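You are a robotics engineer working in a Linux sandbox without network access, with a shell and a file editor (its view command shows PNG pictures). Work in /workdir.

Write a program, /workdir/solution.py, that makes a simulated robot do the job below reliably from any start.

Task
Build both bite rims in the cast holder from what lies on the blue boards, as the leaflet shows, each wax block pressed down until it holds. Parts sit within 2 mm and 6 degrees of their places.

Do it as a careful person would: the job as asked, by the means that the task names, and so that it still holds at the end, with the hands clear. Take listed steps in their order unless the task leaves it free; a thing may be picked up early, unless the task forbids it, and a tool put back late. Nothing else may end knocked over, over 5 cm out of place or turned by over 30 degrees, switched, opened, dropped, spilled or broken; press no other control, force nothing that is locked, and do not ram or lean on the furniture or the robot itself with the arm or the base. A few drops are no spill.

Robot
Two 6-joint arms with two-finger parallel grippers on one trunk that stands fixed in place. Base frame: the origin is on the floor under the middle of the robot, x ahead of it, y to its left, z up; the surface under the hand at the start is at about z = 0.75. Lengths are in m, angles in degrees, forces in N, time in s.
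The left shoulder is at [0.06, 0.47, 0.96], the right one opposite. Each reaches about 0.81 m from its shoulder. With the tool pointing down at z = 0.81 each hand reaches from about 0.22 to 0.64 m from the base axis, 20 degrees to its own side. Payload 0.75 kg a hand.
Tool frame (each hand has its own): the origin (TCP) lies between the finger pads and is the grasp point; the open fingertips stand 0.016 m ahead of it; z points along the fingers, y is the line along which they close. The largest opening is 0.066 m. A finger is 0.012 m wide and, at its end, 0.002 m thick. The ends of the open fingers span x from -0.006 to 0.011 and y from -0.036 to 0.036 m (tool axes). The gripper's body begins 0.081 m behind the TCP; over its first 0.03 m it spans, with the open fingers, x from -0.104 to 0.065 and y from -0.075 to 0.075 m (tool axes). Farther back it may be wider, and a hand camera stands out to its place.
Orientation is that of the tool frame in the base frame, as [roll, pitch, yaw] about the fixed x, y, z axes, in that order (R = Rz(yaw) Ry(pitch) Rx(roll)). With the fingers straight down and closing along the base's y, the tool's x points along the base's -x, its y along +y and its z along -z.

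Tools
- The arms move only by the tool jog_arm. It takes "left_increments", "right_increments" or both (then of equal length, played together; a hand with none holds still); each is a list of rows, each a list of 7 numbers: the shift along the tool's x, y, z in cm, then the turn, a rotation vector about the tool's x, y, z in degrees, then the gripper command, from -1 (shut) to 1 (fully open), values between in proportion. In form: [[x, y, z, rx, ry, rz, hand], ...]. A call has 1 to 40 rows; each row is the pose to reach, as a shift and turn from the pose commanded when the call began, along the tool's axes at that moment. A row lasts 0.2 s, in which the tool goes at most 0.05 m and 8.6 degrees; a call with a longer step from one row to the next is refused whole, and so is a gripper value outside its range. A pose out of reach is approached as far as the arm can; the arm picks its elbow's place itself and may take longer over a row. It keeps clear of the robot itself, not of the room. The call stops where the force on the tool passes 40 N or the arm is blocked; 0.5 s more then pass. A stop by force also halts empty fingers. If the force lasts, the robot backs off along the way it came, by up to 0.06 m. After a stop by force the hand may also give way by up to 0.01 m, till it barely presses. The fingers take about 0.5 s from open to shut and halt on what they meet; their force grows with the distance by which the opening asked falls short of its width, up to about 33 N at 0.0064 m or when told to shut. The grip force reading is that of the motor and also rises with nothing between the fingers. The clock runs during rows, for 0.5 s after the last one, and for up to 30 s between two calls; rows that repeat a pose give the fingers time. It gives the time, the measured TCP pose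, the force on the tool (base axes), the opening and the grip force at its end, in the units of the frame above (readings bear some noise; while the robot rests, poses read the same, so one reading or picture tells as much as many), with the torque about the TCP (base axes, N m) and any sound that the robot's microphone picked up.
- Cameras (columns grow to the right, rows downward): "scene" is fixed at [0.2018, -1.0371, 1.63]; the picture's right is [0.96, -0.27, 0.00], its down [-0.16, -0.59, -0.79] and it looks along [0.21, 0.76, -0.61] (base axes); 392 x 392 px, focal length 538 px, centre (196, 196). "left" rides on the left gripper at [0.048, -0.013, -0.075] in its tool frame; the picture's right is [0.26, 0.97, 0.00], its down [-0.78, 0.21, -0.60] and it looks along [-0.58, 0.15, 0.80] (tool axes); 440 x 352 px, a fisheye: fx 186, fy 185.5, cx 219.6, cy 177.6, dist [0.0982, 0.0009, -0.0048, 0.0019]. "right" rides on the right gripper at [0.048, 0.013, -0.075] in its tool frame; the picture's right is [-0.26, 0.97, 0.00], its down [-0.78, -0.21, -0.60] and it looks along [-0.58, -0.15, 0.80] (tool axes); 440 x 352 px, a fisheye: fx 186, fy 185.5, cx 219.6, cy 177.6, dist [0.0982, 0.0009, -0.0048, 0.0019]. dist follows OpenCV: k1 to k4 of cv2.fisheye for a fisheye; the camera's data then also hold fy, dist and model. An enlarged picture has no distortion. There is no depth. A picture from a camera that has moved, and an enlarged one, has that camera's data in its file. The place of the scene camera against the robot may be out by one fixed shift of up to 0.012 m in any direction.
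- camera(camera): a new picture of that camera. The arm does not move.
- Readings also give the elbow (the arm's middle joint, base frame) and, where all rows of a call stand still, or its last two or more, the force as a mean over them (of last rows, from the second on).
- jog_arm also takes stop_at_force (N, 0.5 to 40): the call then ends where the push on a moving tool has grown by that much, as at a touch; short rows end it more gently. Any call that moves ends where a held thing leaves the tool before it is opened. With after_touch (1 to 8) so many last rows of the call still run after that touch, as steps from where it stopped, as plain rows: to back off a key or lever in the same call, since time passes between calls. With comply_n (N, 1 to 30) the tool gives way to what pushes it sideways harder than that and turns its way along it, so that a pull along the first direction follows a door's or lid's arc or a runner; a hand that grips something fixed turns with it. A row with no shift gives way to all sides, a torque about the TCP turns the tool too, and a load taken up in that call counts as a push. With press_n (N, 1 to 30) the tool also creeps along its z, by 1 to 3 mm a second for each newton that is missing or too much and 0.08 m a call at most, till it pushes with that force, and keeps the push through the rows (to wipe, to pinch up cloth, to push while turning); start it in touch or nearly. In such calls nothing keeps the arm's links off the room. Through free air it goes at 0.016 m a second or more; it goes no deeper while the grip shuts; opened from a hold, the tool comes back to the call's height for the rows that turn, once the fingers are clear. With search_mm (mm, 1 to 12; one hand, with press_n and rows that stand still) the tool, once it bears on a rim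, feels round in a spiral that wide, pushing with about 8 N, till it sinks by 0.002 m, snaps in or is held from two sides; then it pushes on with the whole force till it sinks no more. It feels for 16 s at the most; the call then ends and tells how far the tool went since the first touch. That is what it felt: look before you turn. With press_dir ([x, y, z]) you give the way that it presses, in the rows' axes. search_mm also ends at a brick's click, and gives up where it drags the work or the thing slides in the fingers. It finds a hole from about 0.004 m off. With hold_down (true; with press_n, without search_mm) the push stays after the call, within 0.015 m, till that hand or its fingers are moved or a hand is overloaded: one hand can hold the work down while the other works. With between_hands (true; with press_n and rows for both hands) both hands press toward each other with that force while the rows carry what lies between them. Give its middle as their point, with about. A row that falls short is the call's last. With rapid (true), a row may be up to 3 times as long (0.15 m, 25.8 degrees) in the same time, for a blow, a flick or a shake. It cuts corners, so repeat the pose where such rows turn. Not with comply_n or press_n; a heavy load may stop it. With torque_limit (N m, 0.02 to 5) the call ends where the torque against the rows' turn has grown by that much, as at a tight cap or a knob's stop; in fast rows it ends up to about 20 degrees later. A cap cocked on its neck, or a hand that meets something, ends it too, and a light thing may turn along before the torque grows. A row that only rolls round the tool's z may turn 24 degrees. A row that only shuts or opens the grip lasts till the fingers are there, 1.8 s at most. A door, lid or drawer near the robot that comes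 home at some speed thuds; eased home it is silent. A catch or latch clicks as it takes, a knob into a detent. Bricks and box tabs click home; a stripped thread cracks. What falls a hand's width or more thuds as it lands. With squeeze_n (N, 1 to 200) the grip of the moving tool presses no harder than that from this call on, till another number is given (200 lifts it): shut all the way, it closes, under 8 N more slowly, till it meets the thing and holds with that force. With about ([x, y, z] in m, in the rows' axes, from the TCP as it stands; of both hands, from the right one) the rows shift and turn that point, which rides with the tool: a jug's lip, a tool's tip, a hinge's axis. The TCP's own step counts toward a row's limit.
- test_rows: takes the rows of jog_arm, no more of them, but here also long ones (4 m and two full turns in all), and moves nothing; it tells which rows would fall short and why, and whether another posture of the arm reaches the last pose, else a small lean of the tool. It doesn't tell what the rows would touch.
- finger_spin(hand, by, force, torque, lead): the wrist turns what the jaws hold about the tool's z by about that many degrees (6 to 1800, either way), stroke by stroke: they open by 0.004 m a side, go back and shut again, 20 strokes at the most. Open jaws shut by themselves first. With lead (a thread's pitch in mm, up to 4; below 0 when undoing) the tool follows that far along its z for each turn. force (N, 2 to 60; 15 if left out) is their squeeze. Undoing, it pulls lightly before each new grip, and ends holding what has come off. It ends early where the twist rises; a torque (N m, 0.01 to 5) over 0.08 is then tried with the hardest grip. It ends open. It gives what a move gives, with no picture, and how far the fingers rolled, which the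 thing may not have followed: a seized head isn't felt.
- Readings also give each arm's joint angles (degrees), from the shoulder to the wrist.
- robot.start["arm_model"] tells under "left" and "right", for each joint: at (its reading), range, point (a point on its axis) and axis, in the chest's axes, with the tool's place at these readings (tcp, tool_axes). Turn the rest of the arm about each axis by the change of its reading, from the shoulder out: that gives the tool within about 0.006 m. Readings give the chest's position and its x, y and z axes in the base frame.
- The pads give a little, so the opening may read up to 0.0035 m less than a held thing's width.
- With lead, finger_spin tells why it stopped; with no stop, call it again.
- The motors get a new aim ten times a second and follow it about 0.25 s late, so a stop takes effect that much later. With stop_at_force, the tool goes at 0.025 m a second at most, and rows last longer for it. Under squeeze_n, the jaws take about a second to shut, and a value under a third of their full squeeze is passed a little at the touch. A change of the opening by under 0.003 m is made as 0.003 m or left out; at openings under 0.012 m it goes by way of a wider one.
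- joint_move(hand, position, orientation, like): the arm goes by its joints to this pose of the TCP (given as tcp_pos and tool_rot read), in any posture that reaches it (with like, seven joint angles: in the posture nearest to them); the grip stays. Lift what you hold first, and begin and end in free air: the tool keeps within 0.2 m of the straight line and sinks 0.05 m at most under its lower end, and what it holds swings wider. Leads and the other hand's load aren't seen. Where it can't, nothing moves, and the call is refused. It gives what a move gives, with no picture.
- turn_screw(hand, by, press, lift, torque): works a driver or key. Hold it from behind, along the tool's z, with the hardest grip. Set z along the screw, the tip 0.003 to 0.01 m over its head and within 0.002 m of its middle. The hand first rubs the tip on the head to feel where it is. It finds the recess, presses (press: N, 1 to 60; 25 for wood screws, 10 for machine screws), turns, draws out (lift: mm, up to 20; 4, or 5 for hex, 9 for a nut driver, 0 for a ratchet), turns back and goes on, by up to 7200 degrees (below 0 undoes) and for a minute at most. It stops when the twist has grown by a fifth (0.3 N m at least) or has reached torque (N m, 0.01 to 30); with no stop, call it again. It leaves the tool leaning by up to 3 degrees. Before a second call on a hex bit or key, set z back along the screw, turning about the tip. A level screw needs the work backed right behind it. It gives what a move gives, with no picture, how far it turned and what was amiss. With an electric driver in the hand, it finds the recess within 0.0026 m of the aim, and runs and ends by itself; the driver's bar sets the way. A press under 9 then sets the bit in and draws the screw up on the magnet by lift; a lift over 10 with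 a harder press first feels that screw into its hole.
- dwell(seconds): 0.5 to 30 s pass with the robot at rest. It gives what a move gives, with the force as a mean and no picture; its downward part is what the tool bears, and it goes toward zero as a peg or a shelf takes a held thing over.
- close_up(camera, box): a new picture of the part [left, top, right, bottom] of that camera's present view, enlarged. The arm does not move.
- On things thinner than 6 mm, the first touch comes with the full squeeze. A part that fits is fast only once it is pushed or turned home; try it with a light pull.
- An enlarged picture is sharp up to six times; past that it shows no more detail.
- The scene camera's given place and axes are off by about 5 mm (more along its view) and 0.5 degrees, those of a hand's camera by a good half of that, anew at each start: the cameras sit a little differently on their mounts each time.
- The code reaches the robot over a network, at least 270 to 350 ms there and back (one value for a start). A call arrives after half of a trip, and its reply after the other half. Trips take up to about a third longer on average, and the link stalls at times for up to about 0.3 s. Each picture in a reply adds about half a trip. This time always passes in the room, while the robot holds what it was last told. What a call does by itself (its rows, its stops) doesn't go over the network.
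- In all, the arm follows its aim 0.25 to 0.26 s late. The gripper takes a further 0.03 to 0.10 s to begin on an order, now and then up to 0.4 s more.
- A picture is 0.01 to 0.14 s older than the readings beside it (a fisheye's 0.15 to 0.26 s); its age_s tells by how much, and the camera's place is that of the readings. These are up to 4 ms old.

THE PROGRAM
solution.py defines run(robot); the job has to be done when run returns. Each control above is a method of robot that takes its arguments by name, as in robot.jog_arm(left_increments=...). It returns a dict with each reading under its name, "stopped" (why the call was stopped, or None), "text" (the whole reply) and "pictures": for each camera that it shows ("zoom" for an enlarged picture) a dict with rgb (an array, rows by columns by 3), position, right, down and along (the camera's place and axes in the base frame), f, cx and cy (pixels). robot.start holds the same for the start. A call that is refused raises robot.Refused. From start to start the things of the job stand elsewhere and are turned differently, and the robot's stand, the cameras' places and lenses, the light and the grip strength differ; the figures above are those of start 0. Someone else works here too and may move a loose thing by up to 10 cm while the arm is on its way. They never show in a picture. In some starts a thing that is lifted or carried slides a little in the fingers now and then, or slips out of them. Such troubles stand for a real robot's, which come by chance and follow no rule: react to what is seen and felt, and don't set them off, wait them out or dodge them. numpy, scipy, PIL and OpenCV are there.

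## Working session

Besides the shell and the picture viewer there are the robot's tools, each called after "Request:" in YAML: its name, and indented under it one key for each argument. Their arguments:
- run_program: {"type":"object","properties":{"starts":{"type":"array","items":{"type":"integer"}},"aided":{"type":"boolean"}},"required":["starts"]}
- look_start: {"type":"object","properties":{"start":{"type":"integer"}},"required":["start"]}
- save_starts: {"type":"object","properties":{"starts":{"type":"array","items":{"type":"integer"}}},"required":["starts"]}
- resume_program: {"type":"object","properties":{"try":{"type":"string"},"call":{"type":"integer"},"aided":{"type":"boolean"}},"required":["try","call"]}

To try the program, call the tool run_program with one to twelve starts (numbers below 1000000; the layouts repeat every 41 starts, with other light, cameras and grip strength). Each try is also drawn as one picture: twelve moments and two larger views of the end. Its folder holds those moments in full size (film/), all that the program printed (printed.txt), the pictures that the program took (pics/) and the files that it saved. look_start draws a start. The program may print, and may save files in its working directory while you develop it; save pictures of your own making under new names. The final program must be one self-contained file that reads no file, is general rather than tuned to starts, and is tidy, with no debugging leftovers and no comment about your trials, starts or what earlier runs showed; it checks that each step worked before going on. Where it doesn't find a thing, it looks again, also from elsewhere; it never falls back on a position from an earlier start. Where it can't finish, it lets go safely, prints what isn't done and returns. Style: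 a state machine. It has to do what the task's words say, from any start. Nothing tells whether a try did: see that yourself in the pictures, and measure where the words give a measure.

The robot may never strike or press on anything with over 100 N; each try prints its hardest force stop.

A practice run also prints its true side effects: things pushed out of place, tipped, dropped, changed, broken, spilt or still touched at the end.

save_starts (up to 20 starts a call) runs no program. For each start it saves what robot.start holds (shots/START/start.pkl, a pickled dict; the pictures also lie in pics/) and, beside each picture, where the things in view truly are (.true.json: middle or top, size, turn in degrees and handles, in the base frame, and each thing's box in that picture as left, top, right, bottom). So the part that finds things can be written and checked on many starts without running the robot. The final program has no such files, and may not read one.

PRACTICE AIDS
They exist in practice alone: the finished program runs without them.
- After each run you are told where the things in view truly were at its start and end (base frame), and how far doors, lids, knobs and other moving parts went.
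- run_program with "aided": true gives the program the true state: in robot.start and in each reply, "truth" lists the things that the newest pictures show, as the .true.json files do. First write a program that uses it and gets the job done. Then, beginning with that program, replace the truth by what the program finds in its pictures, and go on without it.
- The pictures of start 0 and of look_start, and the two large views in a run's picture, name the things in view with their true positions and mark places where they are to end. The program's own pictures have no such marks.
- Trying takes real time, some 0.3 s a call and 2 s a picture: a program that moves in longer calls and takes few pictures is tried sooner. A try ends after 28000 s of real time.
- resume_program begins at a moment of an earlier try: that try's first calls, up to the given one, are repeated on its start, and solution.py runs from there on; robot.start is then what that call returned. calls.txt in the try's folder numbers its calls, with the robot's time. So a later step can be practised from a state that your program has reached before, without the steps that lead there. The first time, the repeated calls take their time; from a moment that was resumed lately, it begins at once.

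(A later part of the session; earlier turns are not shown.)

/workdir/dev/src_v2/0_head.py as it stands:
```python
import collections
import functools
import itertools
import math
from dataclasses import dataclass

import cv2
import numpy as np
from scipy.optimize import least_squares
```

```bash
        if at_holder:
            self.move(holder, picture.T @ bodies[holder].T)
            if base is not holder:
                base.T = picture.T @ bodies[base].T
                self.fix(base)
        self.move(part, picture.T @ bodies[part].T)
        part.askew = prior.askew

    def scan(self, arm, centre, shapes, heights=(TABLE,)):
        """Searches the bench about a point for loose parts of these shapes. Returns (rating, shape, pose) of each."""
        overview, finds = arm.close_up(around(centre, 0.12)), []
        self.floor.add(overview, arm.fingers())
        for shape, height in itertools.product(shapes, heights):
            enough, middle = CONVINCING[shape.paint[0]], np.r_[centre[:2], height + shape.middle[2] + 3 * MM]
            for rating, T in sight_part(shape, arm, overview, middle, 0.13):
                spot = apply(T, shape.middle)
                if rating > 0.6 * enough and not self.taken(spot, shape):
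                    finds += [(rating, shape, T) for rating, T in
                              sight_part(shape, arm, arm.close_up(around(spot, 0.035)), spot, 0.03) if rating > enough]
        return finds

    def taken(self, spot, shape):
        """Whether a known part of this paint already lies at a spot."""
        return any(part.shape.paint[0] == shape.paint[0] and
                   part.shape.touches(apply(inv(part.T), [np.r_[spot[:2], part.corners()[:, 2].min()]]))[-1]
                   for part in self.parts if part.T is not None)

    def assign(self, finds, choosy=False):
        """Gives each missing part the best find of its shape.

        Finds count less far from the boards, and where an earlier one has not stood up to a closer look."""
        def merit(find):
            rating, shape, T = find
            spot = apply(T, shape.middle)
            return (rating - 2 * max(self.floor.from_boards[self.floor.at(spot)] - 0.1, 0)
                    - sum(0.1 for letdown in self.letdowns if np.linalg.norm(letdown - spot) < 0.015))

        for part, find in itertools.product(self.parts, sorted(finds, key=merit, reverse=True)):
            _, shape, T = find
            if part.T is None and shape is part.shape and not self.taken(apply(T, shape.middle), shape):
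                if not choosy or merit(find) > CONVINCING[shape.paint[0]]:
                    self.move(part, T)
E
sed -i 's/from dataclasses import dataclass/from dataclasses import dataclass, field/' src/0_head.py
cat > src/j_plan.py <<'E'


# ------------------------------------------------------------------ planning

@functools.lru_cache(maxsize=None)
def finger_points(opening):
    points = fingers_shape(opening).points
    return points[(points[:, 2] > 0) | (np.arange(len(points)) % 5 == 0)]


class Route:
    """The costs of all ways to bring a part to its place: with one hold, or setting it down to take another."""

    STAGING_COST, SEAT_WEIGHT = 7, 1.5

    def __init__(self, arms, bench, part):
        self.bench, self.part = bench, part
        self.others = [thing for thing in bench.known() if thing is not part and thing not in bench.riders(part)]
        self.skyline = bench.floor.skyline(self.others)
        self.cluttered = bench.floor.cluttered & (self.skyline < TABLE + MM)
        self.outmost = bench.outmost(part.middle())
        self.must_stage = part.askew and part.stagings < 5
        rolling = part.shape.rolls and toppled(part.T)
        self.holds = list(itertools.product(arms, part.grips + part.rolling_grips if rolling else part.grips))
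        self.stages, crowding = self.find_stages([0, *part.shape.rolls] if rolling else [0])
        mishaps = 3 * np.array([part.mishaps[hold] for hold in self.holds])
        at_stage = np.array([self.posture_cost(hold, self.stages) for hold in self.holds]).T
        from_hold = at_seat = self.seat_costs(self.holds).min(0)
        for _ in range(3):
            self.from_stage = (at_stage + from_hold + mishaps).min(1) + crowding + self.STAGING_COST + 2 * part.stagings
            by_stage = (at_stage + self.from_stage[:, None]).min(0, initial=np.inf)
            from_hold = np.minimum(at_seat, by_stage)
        self.from_hold = mishaps + (by_stage if self.must_stage else from_hold)

    def find_stages(self, rolls):
        """Poses in which the part can be set down, and their cost for being far away or near other things."""
        shape = self.part.shape
        stances = [shape.laid(pose(rotation=rot(2, yaw) @ rot(1, roll)) @ pose(-shape.middle), 0)
                   for roll in rolls for yaw in range(0, 360, 30)]
        radius = np.linalg.norm((shape.high - shape.low)[:2]) / 2
        spots = self.bench.floor.spots(radius + 6 * MM)
        edges = np.concatenate([apply(other.T, other.shape.points[::4]) for other in self.others])
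        gaps = np.array([np.linalg.norm((edges - spot)[:, :2], axis=1).min() - radius for spot in spots])
        costs = 3 * ramp(gaps, 0.035, 0.012) + np.linalg.norm(spots - self.part.middle(), axis=1)
        chosen = np.flatnonzero(gaps > 12 * MM)
        chosen = chosen[::math.ceil(len(chosen) * len(stances) / 3000) or 1]
        stages = np.array([shifted(stance, spot) for spot in spots[chosen] for stance in stances]).reshape(-1, 4, 4)
        return stages, np.repeat(costs[chosen], len(stances))

    def posture_cost(self, hold, poses):
        """The cost of a hold at one or many poses of the part: for strain, lean, and room for the hand's body."""
        arm, grip = hold
        tools = poses @ grip.T
        lean = np.degrees(np.arctan2(-tools[..., 2, 0], -tools[..., 2, 2]))
        body = np.swapaxes(tools[..., :3, :3] @ BODY.T + tools[..., :3, 3:], -1, -2)
        cells = self.bench.floor.at(body)
        room = np.minimum((body[..., 2] - self.skyline[cells]).min(-1), arm.clearance(body))
        cost = (strain(arm.joints(tools)) + strain(arm.joints(tools + pose(0.04 * UP) - np.eye(4)))) / 2
        cost = cost + grip.cost + ((lean + 6) / 22) ** 2 + 20 * ramp(room, 0.018, 0) ** 2
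        cost = cost + 8 * (self.cluttered[cells] & (body[..., 2] < CRUISE)).any(-1)
        cost = cost + 40 * ramp(body[..., 0].max(-1), self.outmost - 0.01, self.outmost + 0.02)
        return np.where((arm.sign * tools[..., 1, 3] > -0.25) & (room > 0) & (abs(lean) < 65), cost, np.inf)

    def finger_cost(self, grip, T, play):
        """The cost of how near the fingers, opened by `play`, come to the bench and to other things."""
        floor = self.bench.floor
        points = apply(T @ grip.T, finger_points(round(min(grip.width + play, WIDEST) / MM)))
        underside = apply(T, self.part.shape.corners)[:, 2].min()
        ground = min((TABLE, TABLE + BOARD), key=lambda level: abs(level - underside))
        above = (points[:, 2] - floor.heights[floor.at(points)]).min() + np.clip(ground - underside, -4 * MM, 4 * MM)
        return 30 * ramp(above, 1.5 * MM, -2.5 * MM) + sum(
            other.shape.touches(apply(inv(other.T), points)) @ [25, 2, 0.5]
            for other in self.others if np.linalg.norm((other.T - T)[:3, 3]) < 0.17)

    def costs(self, holds, T, play):
        """The whole cost of each hold with the part at T."""
        costs = np.array([self.posture_cost(hold, T) for hold in holds])
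        for n in np.flatnonzero(np.isfinite(costs)):
            costs[n] += self.finger_cost(holds[n][1], T, play)
        return costs

    def seat_costs(self, holds):
        """The cost of seating the part with each hold, for each of the poses that its place allows."""
        goals = self.part.twins(self.bench.place_of(self.part))
        return self.SEAT_WEIGHT * np.array([self.costs(holds, T, 7 * MM) for T in goals])

    def best_hold(self, present, loyalty):
        """The arm and grip with which to pick the part up; the present ones are kept if they are nearly as good."""
        costs = self.costs(self.holds, self.part.T, 12 * MM) + self.from_hold
        costs -= [loyalty * (hold == present) for hold in self.holds]
        if not np.isfinite(costs.min()):
            raise Setback(f"no hand can bring the {self.part.name} to its place")
        return self.holds[costs.argmin()]

    def best_stage(self, hold, forced):
        """Where to set the held part down, or None if it is best seated as it is held."""
        costs = np.r_[np.inf if forced or self.must_stage else self.seat_costs([hold]).min(),
                      self.posture_cost(hold, self.stages) + np.minimum(self.from_stage, 500)]
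        if not np.isfinite(costs.min()):
            return self.part.shape.laid(self.part.T, self.bench.floor.under(self.part.middle()))
        return [None, *self.stages][costs.argmin()]
E
cat > src/k_job.py <<'E'


# ------------------------------------------------------------------ the job

HOLDER_VIEWS = ((0.21, 0, 0), (0.19, -70, 15), (0.21, -140, -12), (0.2, 140, 15), (0.19, 70, -18))
SURVEY = ((0.59, 0.08), (0.43, 0.08), (0.27, 0.08), (0.27, 0.28), (0.43, 0.28), (0.59, 0.28),
          (0.59, 0.48), (0.43, 0.48), (0.27, 0.48))
PATIENCE = 10


class Job:
    """The state machine. Each state is a method that returns the next one, or raises a Setback."""

    def __init__(self, robot):
        self.robot = robot
        self.arms = [Arm(robot, side) for side in ("left", "right")]
        self.bench = Bench()
        self.arm, self.part, self.grip, self.held = self.arms[0], None, None, None
        self.stage, self.restage = None, False
        self.setbacks, self.trouble, self.upset = collections.Counter(), None, False

    def run(self):
        state = self.prepare
        while state:
            try:
                state = state()
            except (Setback, self.robot.Refused) as trouble:
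                print(f"Setback in {state.__name__}: {trouble}")
                self.setbacks[self.part] += 1
                self.trouble = trouble
                state = self.recover if self.setbacks[self.part] <= PATIENCE + 3 else None
        missing = [part.name for part in self.bench.parts if part.offset is None]
        print("Not done: " + ", ".join(missing) if missing else "Both bite rims are built.")

    # -- steps that several states share

    def weary(self):
        return self.setbacks[self.part] > PATIENCE

    def use(self, arm):
        if arm is not self.arm:
            self.arm.park()
        self.arm = arm

    def route(self):
        return Route(self.arms, self.bench, self.part)

    def hold(self):
        return self.arm, Grip(inv(self.held), self.grip.width, self.grip.cost)

    def load(self):
        return apply(self.held, self.part.shape.corners)

    def views(self, target, choices, outmost=None):
        """Brings the camera to each of these views of the target that the arm can take."""
        self.arm.opening = WIDEST
        for choice in choices:
            T = self.arm.view(target, outmost or self.bench.outmost(target), *choice)
            if T is not None:
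                self.arm.travel(T)
                yield

    def nearest_arm(self, point):
        return min(self.arms, key=lambda arm: np.linalg.norm(arm.shoulder[:3, 3] - point))

    def feel(self):
        """Brings the pose of the held part up to date."""
        if self.held is not None:
            self.bench.move(self.part, self.arm.tool() @ self.held)

    def look_at_lying(self, any_stance=True):
        self.bench.observe(self.arm, self.part, self.bench.lying(self.part, any_stance), ROUGH, False)

    def look_at_held(self, widths, at_holder=False, turns=(0,)):
        """Finds the part in the fingers, which may have turned or shifted it but seldom tilt it."""
        self.feel()
        part, pinch = self.part, apply(self.arm.tool(), TIP - 4 * MM * UP)
        priors = [Prior(pose(pinch, rot(2, turn)) @ pose(-pinch) @ part.T, pinch, [1.5, 1.5, 0.8], [0.3, 0.3, 4],
                        askew=part.askew) for turn in turns]
        priors.append(Prior(part.T, pinch, 3, 8, 0.12 if part.wax else 0.06, askew=True))
        self.bench.observe(self.arm, part, priors, widths, at_holder)
        self.held = inv(self.arm.tool()) @ part.T

    def bring(self, T, height, tolerance=None):
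        """Moves the held part straight to a height (mm) above a pose."""
        goal = shifted(T @ inv(self.held), height * MM * UP)
        self.arm.slide(goal)
        if tolerance:
            self.arm.settle(goal, apply(self.held, self.part.shape.middle), tolerance)
        self.feel()

    def let_go(self):
        self.feel()
        self.held = None
        self.arm.grip(self.grip.width + 9 * MM)
        self.arm.slide(shifted(self.arm.tool(), 0.045 * UP))

    # -- states: getting to know the bench

    def prepare(self):
        for arm in self.arms:
            arm.sync()
            arm.park()
        return self.calibrate

    def calibrate(self):
        sightings, centre = [], np.array([0.47, 0.03, TABLE])
        for arm in self.arms:
            self.use(arm)
            for view in HOLDER_VIEWS:
                for _ in self.views(centre, [view]):
                    sighting = sight_holder(arm, HOLDER, centre)
                    if sighting:
                        sightings.append(sighting)
                        centre = np.r_[(sighting.picture.T @ sighting.holder)[:2, 3], TABLE]
            if sum(sighting.arm is arm for sighting in sightings) < 2:
                raise Setback(f"the {arm.side} camera has not found the holder")
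        calibrate(self.arms, sightings)
        for sighting in sightings:
            sight_fingers(sighting)
        holder, misfits = calibrate(self.arms, sightings)
        if misfits.max() > 12:
            raise Setback("the views of the holder disagree")
        self.bench.move(self.bench.holder, holder)
        return self.survey

    def survey(self):
        """Looks over the whole bench for the parts whose places are not known."""
        bench, finds = self.bench, []
        shapes = list(dict.fromkeys(part.shape for part in bench.parts if part.T is None))
        spin = (0, 60, -60)[self.setbacks[self.part] % 3]
        for arm in sorted(self.arms, key=lambda arm: arm is not self.arm):
            self.use(arm)
            for x, y in SURVEY:
                centre = np.array([x, arm.sign * y, TABLE])
                for _ in self.views(centre, [(0.26, spin)], bench.outmost(bench.holder.middle())):
                    finds += bench.scan(arm, centre, shapes)
        bench.assign(finds)
        return self.choose

    def search(self):
        """Looks for the present part around the place where it was last."""
        bench, part = self.bench, self.part
        centre = np.r_[part.middle()[:2], TABLE]
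        over_holder = np.linalg.norm(centre - bench.holder.T[:3, 3]) < 0.1
        bench.letdowns.append(part.middle())
        part.T = None
        self.use(self.nearest_arm(centre))
        for _ in self.views(centre, ((0.24, 0), (0.26, 90), (0.26, -90))):
            heights = (TABLE, TABLE + 0.027) if over_holder else (TABLE,)
            bench.assign(bench.scan(self.arm, centre, [part.shape], heights), choosy=True)
            if part.T is not None:
                return self.choose
        return self.survey

    def review(self):
        """Finds the holder anew and sees whether all that was built is still in its place."""
        bench, centre = self.bench, self.bench.holder.T[:3, 3]
        self.use(self.nearest_arm(centre))
        for _ in self.views(centre, HOLDER_VIEWS):
            sighting = sight_holder(self.arm, bench.assembly(), centre, [bench.holder.T])
            if sighting:
                bench.move(bench.holder, levelled(sighting.picture.T @ sighting.holder, TABLE))
                break
        else:
            raise Setback("the holder cannot be found")
        for part in bench.built():
            if not part.wax and part.offset is not None and not any(
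                    self.still_seated(part) for _ in self.views(part.middle(), HOLDER_VIEWS[:3])):
                bench.unfix(part)
        self.upset = False
        return self.choose if len(bench.built()) < len(bench.parts) else self.finish

    def still_seated(self, part):
        try:
            self.bench.observe(self.arm, part, self.bench.seated(part), FINE, True)
        except Setback:
            return False
        return self.bench.in_place(part)

    # -- states: putting one part on

    def choose(self):
        self.arm.snapped, self.grip, self.restage = False, None, False
        if self.weary():
            return self.finish
        self.part = next((part for part in self.bench.parts if part.offset is None), None)
        if self.upset or self.part is None:
            return self.review
        if self.part.T is None:
            raise Setback(f"the {self.part.name} has not been found")
        if self.part.stagings > PATIENCE + self.setbacks[self.part] // 2:
            raise Setback(f"no good hold on the {self.part.name} is found")
        return self.approach

    def approach(self):
        """Brings the open hand over the part, choosing the hold anew until the closer look agrees with it."""
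        part = self.part
        for attempt in range(6):
            arm, self.grip = self.route().best_hold((self.arm, self.grip), 2 + attempt)
            above = shifted(part.T @ self.grip.T, 0.05 * UP)
            if attempt and arm is self.arm and steps_between(arm.tool(), above, 0.02, 15) == 1:
                return self.grasp
            self.use(arm)
            arm.opening = min(self.grip.width + 14 * MM, WIDEST)
            arm.travel(above)
            self.look_at_lying()
        raise Setback(f"the views of the {part.name} disagree")

    def grasp(self):
        arm, part, grip = self.arm, self.part, self.grip
        arm.opening = min(grip.width + 14 * MM, WIDEST)
        arm.slide(shifted(part.T @ grip.T, 0.018 * UP))
        self.look_at_lying(any_stance=False)
        goal = part.T @ grip.T
        arm.settle(shifted(goal, 0.018 * UP), tolerance=2)
        arm.slide(goal)
        if gap_between(goal, arm.tool(), TIP)[2] > 6 or arm.settle(goal, tolerance=1) > 3:
            raise Setback(f"the fingers do not get down around the {part.name}")
        arm.grip(0)
        if not -4 * MM < arm.width - grip.width < 3.5 * MM:
            raise Lost(f"the fingers have not closed on the {part.name}")
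        if part.shape.rolls and grip.width < arm.width < 12 * MM:
            part.T = self.bench.other_stance(part)
        self.held = inv(arm.tool()) @ part.T
        arm.slide(shifted(arm.tool(), 0.03 * UP))
        self.look_at_held(ROUGH, turns=(0, 7, -7))
        return self.carry

    def carry(self):
        part, route = self.part, self.route()
        self.stage = route.best_stage(self.hold(), self.restage)
        if self.stage is not None:
            return self.set_down
        self.held = part.twins(self.held)[route.seat_costs([self.hold()]).argmin()]
        self.arm.travel(shifted(self.bench.place_of(part) @ inv(self.held), 0.04 * UP), self.load())
        return self.align

    def set_down(self):
        """Lays the part flat on a free spot, to take it again from there."""
        part, stage = self.part, self.stage
        part.stagings += 1
        part.suspicion |= toppled(part.T)
        part.mishaps[self.arm, self.grip] += not part.askew
        self.arm.travel(shifted(stage @ inv(self.held), 0.015 * UP), self.load())
        self.look_at_held(ROUGH)
        self.bring(stage, 4, 2)
        self.bring(stage, -1)
        self.let_go()
        self.look_at_lying()
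        return self.choose

    def align(self):
        """Brings the part over its place, lower and lower, judging it against its base in the same picture."""
        part, bench = self.part, self.bench
        self.look_at_held(ROUGH, at_holder=True)
        for height in part.hovers:
            last = height == part.hovers[-1]
            for attempt in range(5):
                self.bring(bench.place_of(part), height, 0.7 if last else 0.9)
                if self.arm.snapped:
                    return self.press
                self.look_at_held(FINE, at_holder=True)
                across, _, turned = bench.miss(part)
                if across < (0.6 if last else 1) + 0.15 * attempt and turned < 2 + 0.3 * attempt:
                    break
            else:
                raise Setback(f"the {part.name} cannot be brought over its place")
        return self.press if part.wax else self.lower

    def lower(self):
        arm, part = self.arm, self.part
        self.bring(self.bench.place_of(part), 0)
        arm.press(apply(self.held, part.shape.middle), [4])
        self.feel()
        if self.bench.miss(part)[1] > 2.5:
            raise Setback(f"the {part.name} does not go down")
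        return self.release

    def press(self):
        """Presses the block until it snaps on. A straight one that will not may be upside down."""
        arm, part = self.arm, self.part
        arm.press(apply(self.held, part.shape.middle), [6, 10, 14, 19, 24, 29])
        if arm.snapped:
            return self.release
        self.restage, part.suspicion = True, part.suspicion + 1
        if part.shape.rolls and part.suspicion > 1:
            self.held, part.suspicion = part.shape.rolled(self.held, 180), 0
        raise Setback(f"the {part.name} does not take hold")

    def release(self):
        part, bench = self.part, self.bench
        self.let_go()
        bench.observe(self.arm, part, bench.seated(part), FINE, True)
        if not part.wax and not bench.in_place(part):
            raise Setback(f"the {part.name} is not in its place")
        bench.fix(part)
        return self.choose

    # -- states: setbacks and the end

    def recover(self):
        """Gets the hand clear, and takes the job up again from what there is to see."""
        arm, part = self.arm, self.part
        self.upset |= isinstance(self.trouble, Upset)
        self.feel()
        if arm.snapped:
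            self.bench.fix(part)
        elif self.grip:
            part.mishaps[arm, self.grip] += not isinstance(self.trouble, Lost)
        holding = self.held is not None and not arm.snapped and arm.width > self.grip.width - 5 * MM
        lost = isinstance(self.trouble, Lost) or self.held is not None
        if not holding:
            self.held = None
            if arm.opening == 0:
                arm.grip(self.grip.width + 9 * MM)
        arm.slide(shifted(arm.tool(), np.clip(CRUISE - apply(arm.tool(), TIP)[2], 0.01, 0.06) * UP))
        arm.sync()
        if holding:
            self.feel()
            self.restage |= self.upset or self.weary() or self.setbacks[part] % 2 == 0
            return self.carry
        if self.weary():
            return self.finish
        if self.bench.holder.T is None:
            return self.calibrate
        if part and part.offset is None and (lost or part.T is None):
            return self.survey if part.T is None else self.search
        return self.choose

    def finish(self):
        self.arm.park()


def run(robot):
    Job(robot).run()
E
grep -n "askew" src/*.py | wc -l
```

```text
9Traceback (most recent call last):
  File "<stdin>", line 113, in <module>
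  File "<stdin>", line 4, in edit
AssertionError: ('g_find', 'def best_fit(pictures, shape, guesses, others, doubt, widths):\n    """Fits a shape from each guess (room poses) and returns the body that suits the pictures best."""\n    bodies = [Body(shape, inv(pictures[0].T) @ guess) for guess in guesses]\n    for body in bodies:\n        fit(pictures, [body, *others], [Link(None, body, body.T, doubt)], widths)\n    return max(bodies, key=lambda body: body.score)\n', 0)
```

```bash
cd /workdir; ls -la src dev; wc -l src/*; cat src/g_find.py
```

```text
dev:
total 312332
drwxr-xr-x  3 agent agent      4096 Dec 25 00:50 .
drwxr-xr-x 10 agent agent      4096 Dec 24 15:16 ..
-rw-r--r--  1 agent agent      1331 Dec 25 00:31 aims.py
-rw-r--r--  1 agent agent       797 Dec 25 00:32 bars.py
-rw-r--r--  1 agent agent   3523348 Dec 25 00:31 body.npz
-rw-r--r--  1 agent agent      1046 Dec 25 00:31 body.py
-rw-r--r--  1 agent agent   1527209 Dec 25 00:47 body2.npz
-rw-r--r--  1 agent agent       883 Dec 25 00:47 body2.py
-rw-r--r--  1 agent agent      1210 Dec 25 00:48 body3.py
-rwxr-xr-x  1 agent agent        87 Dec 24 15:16 build.sh
-rw-r--r--  1 agent agent      1247 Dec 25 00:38 built.py
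-rw-r--r--  1 agent agent      4453 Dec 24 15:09 cal.pkl
-rw-r--r--  1 agent agent       832 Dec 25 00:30 calls.py
-rw-r--r--  1 agent agent       411 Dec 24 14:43 camerr.py
-rw-r--r--  1 agent agent      1512 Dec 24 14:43 camerr2.py
-rw-r--r--  1 agent agent   7624021 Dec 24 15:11 col.pkl
-rw-r--r--  1 agent agent       538 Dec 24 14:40 colour0.py
-rw-r--r--  1 agent agent       623 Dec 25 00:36 data.py
-rw-r--r--  1 agent agent       879 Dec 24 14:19 exp2.py
-rw-r--r--  1 agent agent       728 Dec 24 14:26 exp3.py
-rw-r--r--  1 agent agent      2571 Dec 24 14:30 exp4.py
-rw-r--r--  1 agent agent      1759 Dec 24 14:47 exp5.py
-rw-r--r--  1 agent agent       955 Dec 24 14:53 exp6.py
-rw-r--r--  1 agent agent      1557 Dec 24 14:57 exp7.py
-rw-r--r--  1 agent agent       955 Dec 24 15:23 exp8.py
-rw-r--r--  1 agent agent      1069 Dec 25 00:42 exp9.py
-rw-r--r--  1 agent agent      1786 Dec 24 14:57 fake.py
-rw-r--r--  1 agent agent    118152 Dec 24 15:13 find.pkl
-rw-r--r--  1 agent agent    139559 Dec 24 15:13 fine.pkl
-rw-r--r--  1 agent agent      2213 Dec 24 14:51 fitfingers.py
-rw-r--r--  1 agent agent      1627 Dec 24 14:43 fitholder.py
-rw-r--r--  1 agent agent      1758 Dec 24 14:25 fitj.py
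-rw-r--r--  1 agent agent      3487 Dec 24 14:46 fitmodel.py
-rw-r--r--  1 agent agent      8447 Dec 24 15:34 fm.pkl
-rw-r--r--  1 agent agent       490 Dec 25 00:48 four.py
-rw-r--r--  1 agent agent     35582 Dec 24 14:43 holderviews.pkl
-rw-r--r--  1 agent agent      4649 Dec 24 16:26 hook.py
-rw-r--r--  1 agent agent     79386 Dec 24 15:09 hv.pkl
-rw-r--r--  1 agent agent      1324 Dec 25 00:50 hyp.py
-rw-r--r--  1 agent agent      1081 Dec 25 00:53 hyp2.py
-rw-r--r--  1 agent agent       498 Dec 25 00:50 hyp3.py
-rw-r--r--  1 agent agent      1078 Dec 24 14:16 kin0.py
-rw-r--r--  1 agent agent 306515336 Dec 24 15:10 lab.pkl
-rw-r--r--  1 agent agent      1427 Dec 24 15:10 label.py
-rw-r--r--  1 agent agent      4992 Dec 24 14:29 lib0.py
-rw-r--r--  1 agent agent       597 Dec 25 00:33 look.py
-rw-r--r--  1 agent agent      4950 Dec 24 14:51 models_p.py
-rw-r--r--  1 agent agent       504 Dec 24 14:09 mont.py
-rw-r--r--  1 agent agent      2465 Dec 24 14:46 params.json
-rw-r--r--  1 agent agent      1936 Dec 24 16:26 plantest.py
-rw-r--r--  1 agent agent      1330 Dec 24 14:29 plot.py
-rw-r--r--  1 agent agent       969 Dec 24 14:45 reach.py
-rw-r--r--  1 agent agent      1646 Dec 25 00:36 shapefit.py
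-rw-r--r--  1 agent agent      1884 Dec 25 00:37 shapeopt.py
-rw-r--r--  1 agent agent      2620 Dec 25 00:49 shapeopt2.py
-rw-r--r--  1 agent agent      1165 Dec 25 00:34 slips.py
drwxr-xr-x  2 agent agent      4096 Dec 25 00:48 src_v2
-rw-r--r--  1 agent agent      1257 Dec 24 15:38 t.py
-rw-r--r--  1 agent agent      1298 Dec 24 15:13 t2.py
-rw-r--r--  1 agent agent       868 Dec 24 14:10 tile.py
-rw-r--r--  1 agent agent       261 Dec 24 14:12 truth.py
-rw-r--r--  1 agent agent      3433 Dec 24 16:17 vis.py

src:
total 116
drwxr-xr-x  2 agent agent  4096 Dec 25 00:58 .
drwxr-xr-x 10 agent agent  4096 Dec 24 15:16 ..
-rw-r--r--  1 agent agent   179 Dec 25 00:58 0_head.py
-rw-r--r--  1 agent agent  2172 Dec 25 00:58 a_geometry.py
-rw-r--r--  1 agent agent  5737 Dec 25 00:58 b_mesh.py
-rw-r--r--  1 agent agent  4780 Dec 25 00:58 c_parts.py
-rw-r--r--  1 agent agent  3137 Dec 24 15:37 d_picture.py
-rw-r--r--  1 agent agent  7573 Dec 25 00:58 e_fit.py
-rw-r--r--  1 agent agent 13213 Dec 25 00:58 f_arm.py
-rw-r--r--  1 agent agent  5042 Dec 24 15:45 g_find.py
-rw-r--r--  1 agent agent  3317 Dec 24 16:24 h_calibrate.py
-rw-r--r--  1 agent agent 16429 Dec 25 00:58 i_parts.py
-rw-r--r--  1 agent agent  6153 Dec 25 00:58 j_plan.py
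-rw-r--r--  1 agent agent 14336 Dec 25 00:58 k_job.py
   10 src/0_head.py
   78 src/a_geometry.py
  104 src/b_mesh.py
  104 src/c_parts.py
   63 src/d_picture.py
  145 src/e_fit.py
  262 src/f_arm.py
   88 src/g_find.py
   73 src/h_calibrate.py
  337 src/i_parts.py
  101 src/j_plan.py
  336 src/k_job.py
 1701 total

# ------------------------------------------------------------------ finding things

class PlanView:
    """A picture redrawn as seen from straight above, true to scale at the height of `centre`."""

    def __init__(self, picture, blinds, centre, half, pixel):
        ticks = np.arange(-round(half / pixel), round(half / pixel) + 1) * pixel
        self.grid = centre + np.dstack([*np.meshgrid(ticks, ticks), np.zeros((len(ticks),) * 2)])
        points = apply(inv(picture.T), self.grid)
        self.pixel, self.rgb = pixel, picture.sample(points)
        covered = hidden(points[::2, ::2].reshape(-1, 3), apply(blinds.T, blinds.shape.triangles))
        covered = cv2.resize(covered.reshape(points[::2, ::2].shape[:2]).astype(np.uint8), points.shape[:2])
        self.valid = picture.shows(points) & ~cv2.dilate(covered, np.ones((7, 7))).astype(bool)

    def stamp(self, polygons, half):
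        """A mask that holds these polygons, given about its middle."""
        half = round(half / self.pixel)
        mask = np.zeros((2 * half + 1,) * 2, np.uint8)
        for polygon in np.round((polygons[..., :2] / self.pixel + half) * 16).astype(np.int32):
            cv2.fillConvexPoly(mask, polygon, 255, cv2.LINE_8, 4)
        return mask.astype(np.float32) / 255

    def best_matches(self, evidence, templates):
        """For each template, its best rating and the place of that."""
        for template in templates:
            rating = cv2.filter2D(evidence * self.valid, -1, template, borderType=cv2.BORDER_CONSTANT)
            place = np.unravel_index(rating.argmax(), rating.shape)
            yield rating[place], self.grid[place]


def guess_holder(picture, blinds, centre):
    """Likely poses of the holder, from the two dark rims of its pockets."""
    top = 15 * MM
    view = PlanView(picture, blinds, np.r_[centre[:2], TABLE + top], 0.22, 2 * MM)
    light = np.log(view.rgb.mean(2) + 20)
    dark = np.minimum(cv2.morphologyEx(light, cv2.MORPH_BLACKHAT, np.ones((6, 6))), 0.6)
    rims = HOLDER.triangles[(HOLDER.triangles[:, :, 2] > top).all(1)]
    yaws = np.arange(0, 360, 5)
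    masks = [view.stamp(rims @ rot(2, yaw).T, 0.1) for yaw in yaws]
    templates = [cv2.GaussianBlur(mask, (0, 0), 0.8) - cv2.GaussianBlur(mask, (0, 0), 4) for mask in masks]
    matches = list(view.best_matches(dark, templates))
    ratings = np.array([rating for rating, _ in matches])
    best = ratings.argmax()
    opposite = np.where(abs((yaws - yaws[best]) % 360 - 180) < 20, ratings, -np.inf).argmax()
    return [pose(matches[n][1] - top * UP, rot(2, yaws[n])) for n in (best, opposite)]


def guess_part(shape, picture, blinds, centre, half):
    """Likely poses of a part, from the patches of its paint: a few turns for each patch."""
    paint, width = shape.paint[0], (shape.high - shape.low)[:2].mean()
    view = PlanView(picture, blinds, centre, half, 2 * MM)
    evidence = likeness(view.rgb, paint) * view.valid
    patch = (cv2.GaussianBlur(evidence, (0, 0), 0.35 * width / view.pixel)
             - cv2.GaussianBlur(evidence, (0, 0), 0.7 * width / view.pixel))
    peaks = (patch == cv2.dilate(patch, np.ones((9, 9)))) & (patch > 0.04)
    for spot in view.grid[peaks][np.argsort(-patch[peaks])[:3]]:
        near = PlanView(picture, blinds, spot, 0.8 * width + 12 * MM, width / 36)
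        sight = (spot - picture.T[:3, 3]) / (spot - picture.T[:3, 3])[2]
        yaws = np.arange(0, 360, 10)
        templates = []
        for yaw in yaws:
            corners = (shape.triangles - shape.middle) @ rot(2, yaw).T
            mask = near.stamp(corners - corners[..., 2:] * sight, width + 6 * MM)
            templates.append((1.6 * mask - 0.6 * cv2.dilate(mask, np.ones((7, 7)))) / mask.sum())
        matches = list(near.best_matches(likeness(near.rgb, paint), templates))
        ratings = np.array([rating for rating, _ in matches])
        tops = [n for n in np.argsort(-ratings) if ratings[n] >= max(ratings[n - 1], ratings[n - len(yaws) + 1])]
        if ratings.max() > 0.25:
            yield [pose(matches[n][1], rot(2, yaws[n])) @ pose(-shape.middle)
                   for n in tops[:5] if ratings[n] > 0.85 * ratings.max()]


def silhouette(picture, bodies):
    filled = np.zeros(picture.rgb.shape[:2], np.uint8)
    for corners in np.concatenate([apply(body.T, body.shape.triangles) for body in bodies]):
        cv2.fillConvexPoly(filled, np.clip(picture.project(corners), -999, 999).round().astype(np.int32), 1)
    return filled


def coverage(picture, body, others):
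    """How much of a body's outline is filled with its paint, and how much of a band just outside it."""
    inside, free = silhouette(picture, [body]), silhouette(picture, others) == 0
    band = np.ones((2 * round(2 * MM * picture.f / np.linalg.norm(body.T[:3, 3])) + 1,) * 2)
    ring = (cv2.dilate(inside, band) > cv2.dilate(inside, np.ones((3, 3)))) & free
    own = likeness(picture.rgb, body.shape.paint[0])
    inside = (inside > 0) & free
    return own[inside].sum() / (inside.sum() + 1), own[ring].sum() / (ring.sum() + 1)
```

```bash
cd /workdir; cat src/0_head.py src/a_geometry.py src/b_mesh.py src/c_parts.py
```

```text
import collections
import functools
import itertools
import math
from dataclasses import dataclass, field

import cv2
import numpy as np
from scipy.optimize import least_squares

# ------------------------------------------------------------------ geometry

MM = 1e-3
UP = np.array([0.0, 0.0, 1.0])


def rot(axis, degrees):
    """Rotation about x (0), y (1) or z (2)."""
    c, s = math.cos(math.radians(degrees)), math.sin(math.radians(degrees))
    return np.array(([[1, 0, 0], [0, c, -s], [0, s, c]],
                     [[c, 0, s], [0, 1, 0], [-s, 0, c]],
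                     [[c, -s, 0], [s, c, 0], [0, 0, 1]])[axis], float)


def pose(position=(0, 0, 0), rotation=None):
    T = np.eye(4)
    T[:3, 3] = position
    if rotation is not None:
        T[:3, :3] = rotation
    return T


def inv(T):
    return pose(-T[:3, :3].T @ T[:3, 3], T[:3, :3].T)


def apply(T, points):
    return np.asarray(points) @ T[:3, :3].T + T[:3, 3]


def twist(T):
    """Shift and rotation vector (radians) of a pose."""
    return np.r_[T[:3, 3], cv2.Rodrigues(np.ascontiguousarray(T[:3, :3]))[0].ravel()]


def untwist(v):
    return pose(v[:3], cv2.Rodrigues(np.array(v[3:6], float))[0])


def shifted(T, shift):
    return pose(T[:3, 3] + shift, T[:3, :3])


def unit(v):
    return v / np.maximum(np.linalg.norm(v, axis=-1, keepdims=True), 1e-12)


def yaw_of(T):
    return math.degrees(math.atan2(T[1, 0] - T[0, 1], T[0, 0] + T[1, 1]))


def tilt_of(T):
    return math.degrees(math.acos(np.clip(T[2, 2], -1, 1)))


def angle_of(T):
    return math.degrees(math.acos(np.clip((np.trace(T[:3, :3]) - 1) / 2, -1, 1)))


def spread(shift_mm, turn_degrees):
    """Standard deviations of a pose, as a twist."""
    return np.r_[np.ones(3) * shift_mm * MM, np.radians(np.ones(3) * turn_degrees)]


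def within(shift_mm, turn_degrees):
    """The covariance of a pose with these standard deviations."""
    return np.diag(spread(shift_mm, turn_degrees) ** 2)


def adjoint(T):
    R, (x, y, z) = T[:3, :3], T[:3, 3]
    return np.block([[R, np.array([[0, -z, y], [z, 0, -x], [-y, x, 0]]) @ R], [np.zeros((3, 3)), R]])


def gap_between(A, B, point):
    """How far a point moves (mm) and how its frame turns (degrees) from pose A to pose B, in the room's axes."""
    return np.r_[(apply(B, point) - apply(A, point)) / MM, np.degrees(twist(B @ inv(A))[3:])]

# ------------------------------------------------------------------ meshes

class Shape:
    """Triangles that can hide things, and points on the edges that a camera can see."""

    SPACING = 2 * MM
    MARGINS = np.array([0, 2, 5])

    def __init__(self):
        self.triangles = np.zeros((0, 3, 3))
        self.ends = np.zeros((0, 2, 3))
        self.sides = np.zeros((0, 2, 3))
        self.sharp = np.zeros(0, bool)
        self.paint = np.zeros(0, "U8")

    def loft(self, sections, paint, crease=35, ring=False, smooth=False):
        """Adds the solid through these sections (mm). A smooth one has creases only at its ends."""
        sections = np.asarray(sections, float) * MM
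        n, k = sections.shape[:2]
        quads = [(i * k + j, i * k + (j + 1) % k, (i + 1) % n * k + (j + 1) % k, (i + 1) % n * k + j)
                 for i in range(n if ring else n - 1) for j in range(k)]
        for j in range(0 if ring else (k - 1) // 2):
            cap = (j, k - 1 - j, k - 2 - j, j + 1)
            quads += [cap, tuple((n - 1) * k + c for c in cap[::-1])]
        faces = np.array([t for a, b, c, d in quads for t in ((a, b, c), (a, c, d)) if len(set(t)) == 3])
        points = sections.reshape(-1, 3)
        if np.linalg.det(points[faces]).sum() < 0:
            faces = faces[:, ::-1]
        corners = points[faces]
        normals = unit(np.cross(corners[:, 1] - corners[:, 0], corners[:, 2] - corners[:, 0]))
        self.triangles = np.r_[self.triangles, corners]
        if paint:
            owner = {(f[i], f[(i + 1) % 3]): m for m, f in enumerate(faces) for i in range(3)}
            drawn = sorted({tuple(sorted((q[i - 1], q[i]))) for q in quads for i in range(4) if q[i - 1] != q[i]})
            edges = np.array([(a, b, owner[a, b], owner[b, a]) for a, b in drawn])
            sides = normals[edges[:, 2:]]
            sharp = (sides[:, 0] * sides[:, 1]).sum(1) < math.cos(math.radians(crease))
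            if smooth:
                sharp &= edges[:, 0] // k == edges[:, 1] // k
            self.add_edges(points[edges[:, :2]], sides, sharp, paint)
        return self

    def disc(self, x, y, z, radius, paint):
        """Adds a painted dot (mm); its rim counts as an outline seen from above."""
        a = np.linspace(0, 2 * np.pi, 25)
        rim = np.c_[x + radius * np.cos(a), y + radius * np.sin(a), z + 0 * a] * MM
        self.add_edges(np.stack([rim[:-1], rim[1:]], 1), np.tile([UP, -UP], (24, 1, 1)), np.zeros(24, bool), paint)
        return self

    def include(self, other, T):
        self.triangles = np.r_[self.triangles, apply(T, other.triangles)]
        self.add_edges(apply(T, other.ends), other.sides @ T[:3, :3].T, other.sharp, other.paint)

    def add_edges(self, ends, sides, sharp, paint):
        self.ends, self.sides = np.r_[self.ends, ends], np.r_[self.sides, sides]
        self.sharp, self.paint = np.r_[self.sharp, sharp], np.r_[self.paint, np.broadcast_to(paint, len(sharp))]

    def done(self, rolls=()):
        """Completes the shape. `rolls` are the angles about y at which it can also lie."""
        self.rolls = rolls
        run = self.ends[:, 1] - self.ends[:, 0]
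        length = np.linalg.norm(run, axis=1)
        count = np.ceil(length / self.SPACING).astype(int)
        self.edge = np.repeat(np.arange(len(count)), count)
        self.share = np.concatenate([(np.arange(c) + 0.5) / c for c in count])
        self.points = self.ends[self.edge, 0] + run[self.edge] * self.share[:, None]
        self.steps = (run / count[:, None])[self.edge]
        self.corners = np.unique(self.triangles.reshape(-1, 3).round(6), axis=0)
        self.low, self.high = self.corners.min(0), self.corners.max(0)
        self.middle = (self.low + self.high) / 2
        return self

    def rolled(self, T, degrees):
        return T @ pose(self.middle, rot(1, degrees)) @ pose(-self.middle)

    def laid(self, T, height):
        """The nearest pose in which the shape lies flat at this height."""
        axis = abs(T[2, :3]).argmax() if self.rolls else 2
        top = T[:3, axis] * np.sign(T[2, axis])
        R = untwist(np.r_[0, 0, 0, unit(np.cross(top, UP)) * math.acos(min(top[2], 1))])[:3, :3] @ T[:3, :3]
        lowest = ((self.corners - self.middle) @ R[2]).min()
        return pose(np.r_[apply(T, self.middle)[:2], height - lowest], R) @ pose(-self.middle)

    def relief(self):
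        """The shape's height over a millimetre grid: as it is, and widened by each of the margins."""
        origin = self.low[:2] - 8 * MM
        columns, rows = np.round((self.high - self.low)[:2] / MM).astype(int) + 17
        cells = origin + np.dstack(np.meshgrid(np.arange(columns), np.arange(rows))) * MM
        heights = np.full((rows, columns), -1, np.float32)
        for a, b, c in self.triangles:
            if np.cross(b - a, c - a)[2] > 1e-9:
                u, v = np.moveaxis((cells - a[:2]) @ np.linalg.inv([(b - a)[:2], (c - a)[:2]]), -1, 0)
                z = np.where((u >= 0) & (v >= 0) & (u + v <= 1), a[2] + u * (b - a)[2] + v * (c - a)[2], -1)
                heights = np.maximum(heights, z.astype(np.float32))
        discs = [cv2.getStructuringElement(cv2.MORPH_ELLIPSE, (2 * margin + 1,) * 2) for margin in self.MARGINS]
        return origin, np.dstack([cv2.dilate(heights, disc) for disc in discs])

    def touches(self, points):
        """For each set of points in the shape's frame, and each margin: whether any point comes that near."""
        origin, heights = self.relief
        cell = np.clip(np.round((points[..., :2] - origin) / MM).astype(int), 0, np.array(heights.shape[1::-1]) - 1)
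        return (points[..., 2:] < heights[cell[..., 1], cell[..., 0]] + 0.5 * MM * self.MARGINS).any(-2)


# ------------------------------------------------------------------ the things of the job
# Sizes are in mm. In each thing's own frame z is up from its underside and the arch's front lies toward -y.

LEG, ARCH_DEPTH, ARCH_ORIGIN, LEG_END = 19.4, 20.6, 0.5, 26
POCKET, POCKET_FLOOR, PLATE_LIFT, PLATE_HEIGHT = 45, 12, 15.4, 9.6
WHOLE_ARCH = np.linspace(0, 180, 19)


def mirrored(half):
    half = np.array(half, float)
    return np.r_[half, half[::-1] * [-1, 1]]


def level(outline, z):
    return np.c_[outline, np.full(len(outline), z)]


def inset(outline, by):
    run = unit(np.roll(outline, -1, 0) - outline)
    out = np.c_[run[:, 1], -run[:, 0]] * np.sign(cv2.contourArea(outline.astype(np.float32), True))
    before = np.roll(out, 1, 0)
    return outline - by * (out + before) / (1 + (out * before).sum(1, keepdims=True))


def on_arch(angle):
    """A point of the arch's centre line and the outward direction there."""
    c, s = math.cos(math.radians(angle)), math.sin(math.radians(angle))
    return np.array([LEG * c, ARCH_ORIGIN - ARCH_DEPTH * s]), unit(np.array([ARCH_DEPTH * c, -LEG * s]))


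def swept(profile, angles, legs=True):
    """Sections of a profile (outward, up) along the arch, and along the legs that join it."""
    stations = [on_arch(angle) for angle in angles]
    if legs and angles[0] == 0:
        stations.insert(0, (np.array([LEG, LEG_END]), stations[0][1]))
    if legs and angles[-1] == 180:
        stations.append((np.array([-LEG, LEG_END]), stations[-1][1]))
    return np.array([[(*(centre + out * r), z) for r, z in profile] for centre, out in stations])


def holder_shape():
    turn = np.radians(np.linspace(0, 90, 5))
    corner = np.c_[79.6 + 7.7 * np.cos(turn), 34.7 + 7.7 * np.sin(turn)]
    plate = mirrored(np.r_[corner[::-1], corner * [1, -1]])
    shape = Shape().loft([level(plate, 0), level(plate, POCKET_FLOOR - 0.2)], "metal", crease=40)
    wall = mirrored([(26.7, 33), (33, 26.7), (33, 0.6), (28.6, -15.8), (18.3, -27.2), (6.9, -31.8)])
    for x, paint in ((-POCKET, "mint"), (POCKET, "yellow")):
        rim = wall + [x, 0]
        shape.loft([level(rim, 11.8), level(rim, 16), level(inset(rim, 2.6), 16), level(inset(rim, 2.9), 11.8)],
                   "black", crease=180, ring=True)
        shape.disc(x, 3.1, 11.8, 11, paint).disc(x - 16, -36.9, 11.8, 3.8, paint)
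    return shape.done()


def cast_shape(paint, teeth):
    base = mirrored([(25, 29), (29, 25), (29, 0.8), (25, -14), (16, -24), (6.1, -28)])
    shape = Shape().loft([level(inset(base, 0.6), 0), level(base, 0.6), level(base, 13)], paint, crease=50)
    shape.loft(swept(mirrored([(8.7, 10), (3.7, 21.5), (2.5, 22.6)]), WHOLE_ARCH), paint, smooth=True)
    if teeth:
        shape.loft(swept(mirrored([(3.5, 20), (4, 28), (1.5, 32)]), np.linspace(43, 137, 7)), None)
    return shape.done()


def baseplate_shape(paint, palate):
    outside = mirrored([(8.6, 0), (6.6, PLATE_HEIGHT - 1), (5.7, PLATE_HEIGHT)])
    channel = np.r_[outside, mirrored([(6.8, 0), (4.9, PLATE_HEIGHT - 2)])[::-1]]
    shape = Shape()
    if palate:
        edge = swept([(-7.6, 0)], WHOLE_ARCH[::3])[:, 0, :2]
        shape.loft(swept(channel, WHOLE_ARCH), paint, smooth=True).loft([level(edge, 0.6), level(edge, 1.5)], paint)
    else:
        shape.loft(swept(channel, np.linspace(0, 44, 5)), paint, smooth=True)
        shape.loft(swept(channel, np.linspace(136, 180, 5)), paint, smooth=True)
        shape.loft(swept([(-7, 0), (-4.8, 5.9), (-8.2, 5.9), (-9.6, 0)], np.linspace(44, 136, 9)), paint, smooth=True)
    return shape.done()


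def curved_shape():
    profile = mirrored([(4.15, 0), (5.03, 1.5), (5.03, 11.1), (4.28, 12)])
    return Shape().loft(swept(profile, WHOLE_ARCH, legs=False), "red", crease=45).done()


def bar_shape(paint, length):
    outline = mirrored([(5.05, length / 2), (5.05, -length / 2)])
    face = inset(outline, 0.8)
    sections = [level(face, 0), level(outline, 0.8), level(outline, 11.2), level(face, 12)]
    return Shape().loft(sections, paint, crease=40).done(rolls=(90, -90, 180))


@functools.lru_cache(maxsize=None)
def fingers_shape(opening):
    """Both fingers in the tool's frame, this many mm apart."""
    shape, turn = Shape(), np.radians(np.arange(0, 360, 30))
    for side in (1, -1):
        tip = [(-1.5, 0.2, 16.3), (8.2, 0.2, 16.3), (8.2, 1.5, 16.3), (-1.5, 1.5, 16.3)]
        root = [(-27.7, 7.3, -58), (23.7, 7.3, -58), (23.7, 32.1, -58), (-27.7, 22, -58)]
        knuckle = [np.c_[22.3 + 5.6 * np.sin(turn), y + 0 * turn, -49.5 + 5.6 * np.cos(turn)] for y in (7.3, 25.1)]
        for sections, paint in (([tip, root], "black"), (knuckle, None)):
            shape.loft((np.array(sections) + [0, opening / 2, 0]) * [1, side, 1], paint, crease=180)
    return shape.done()


HOLDER = holder_shape()
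```

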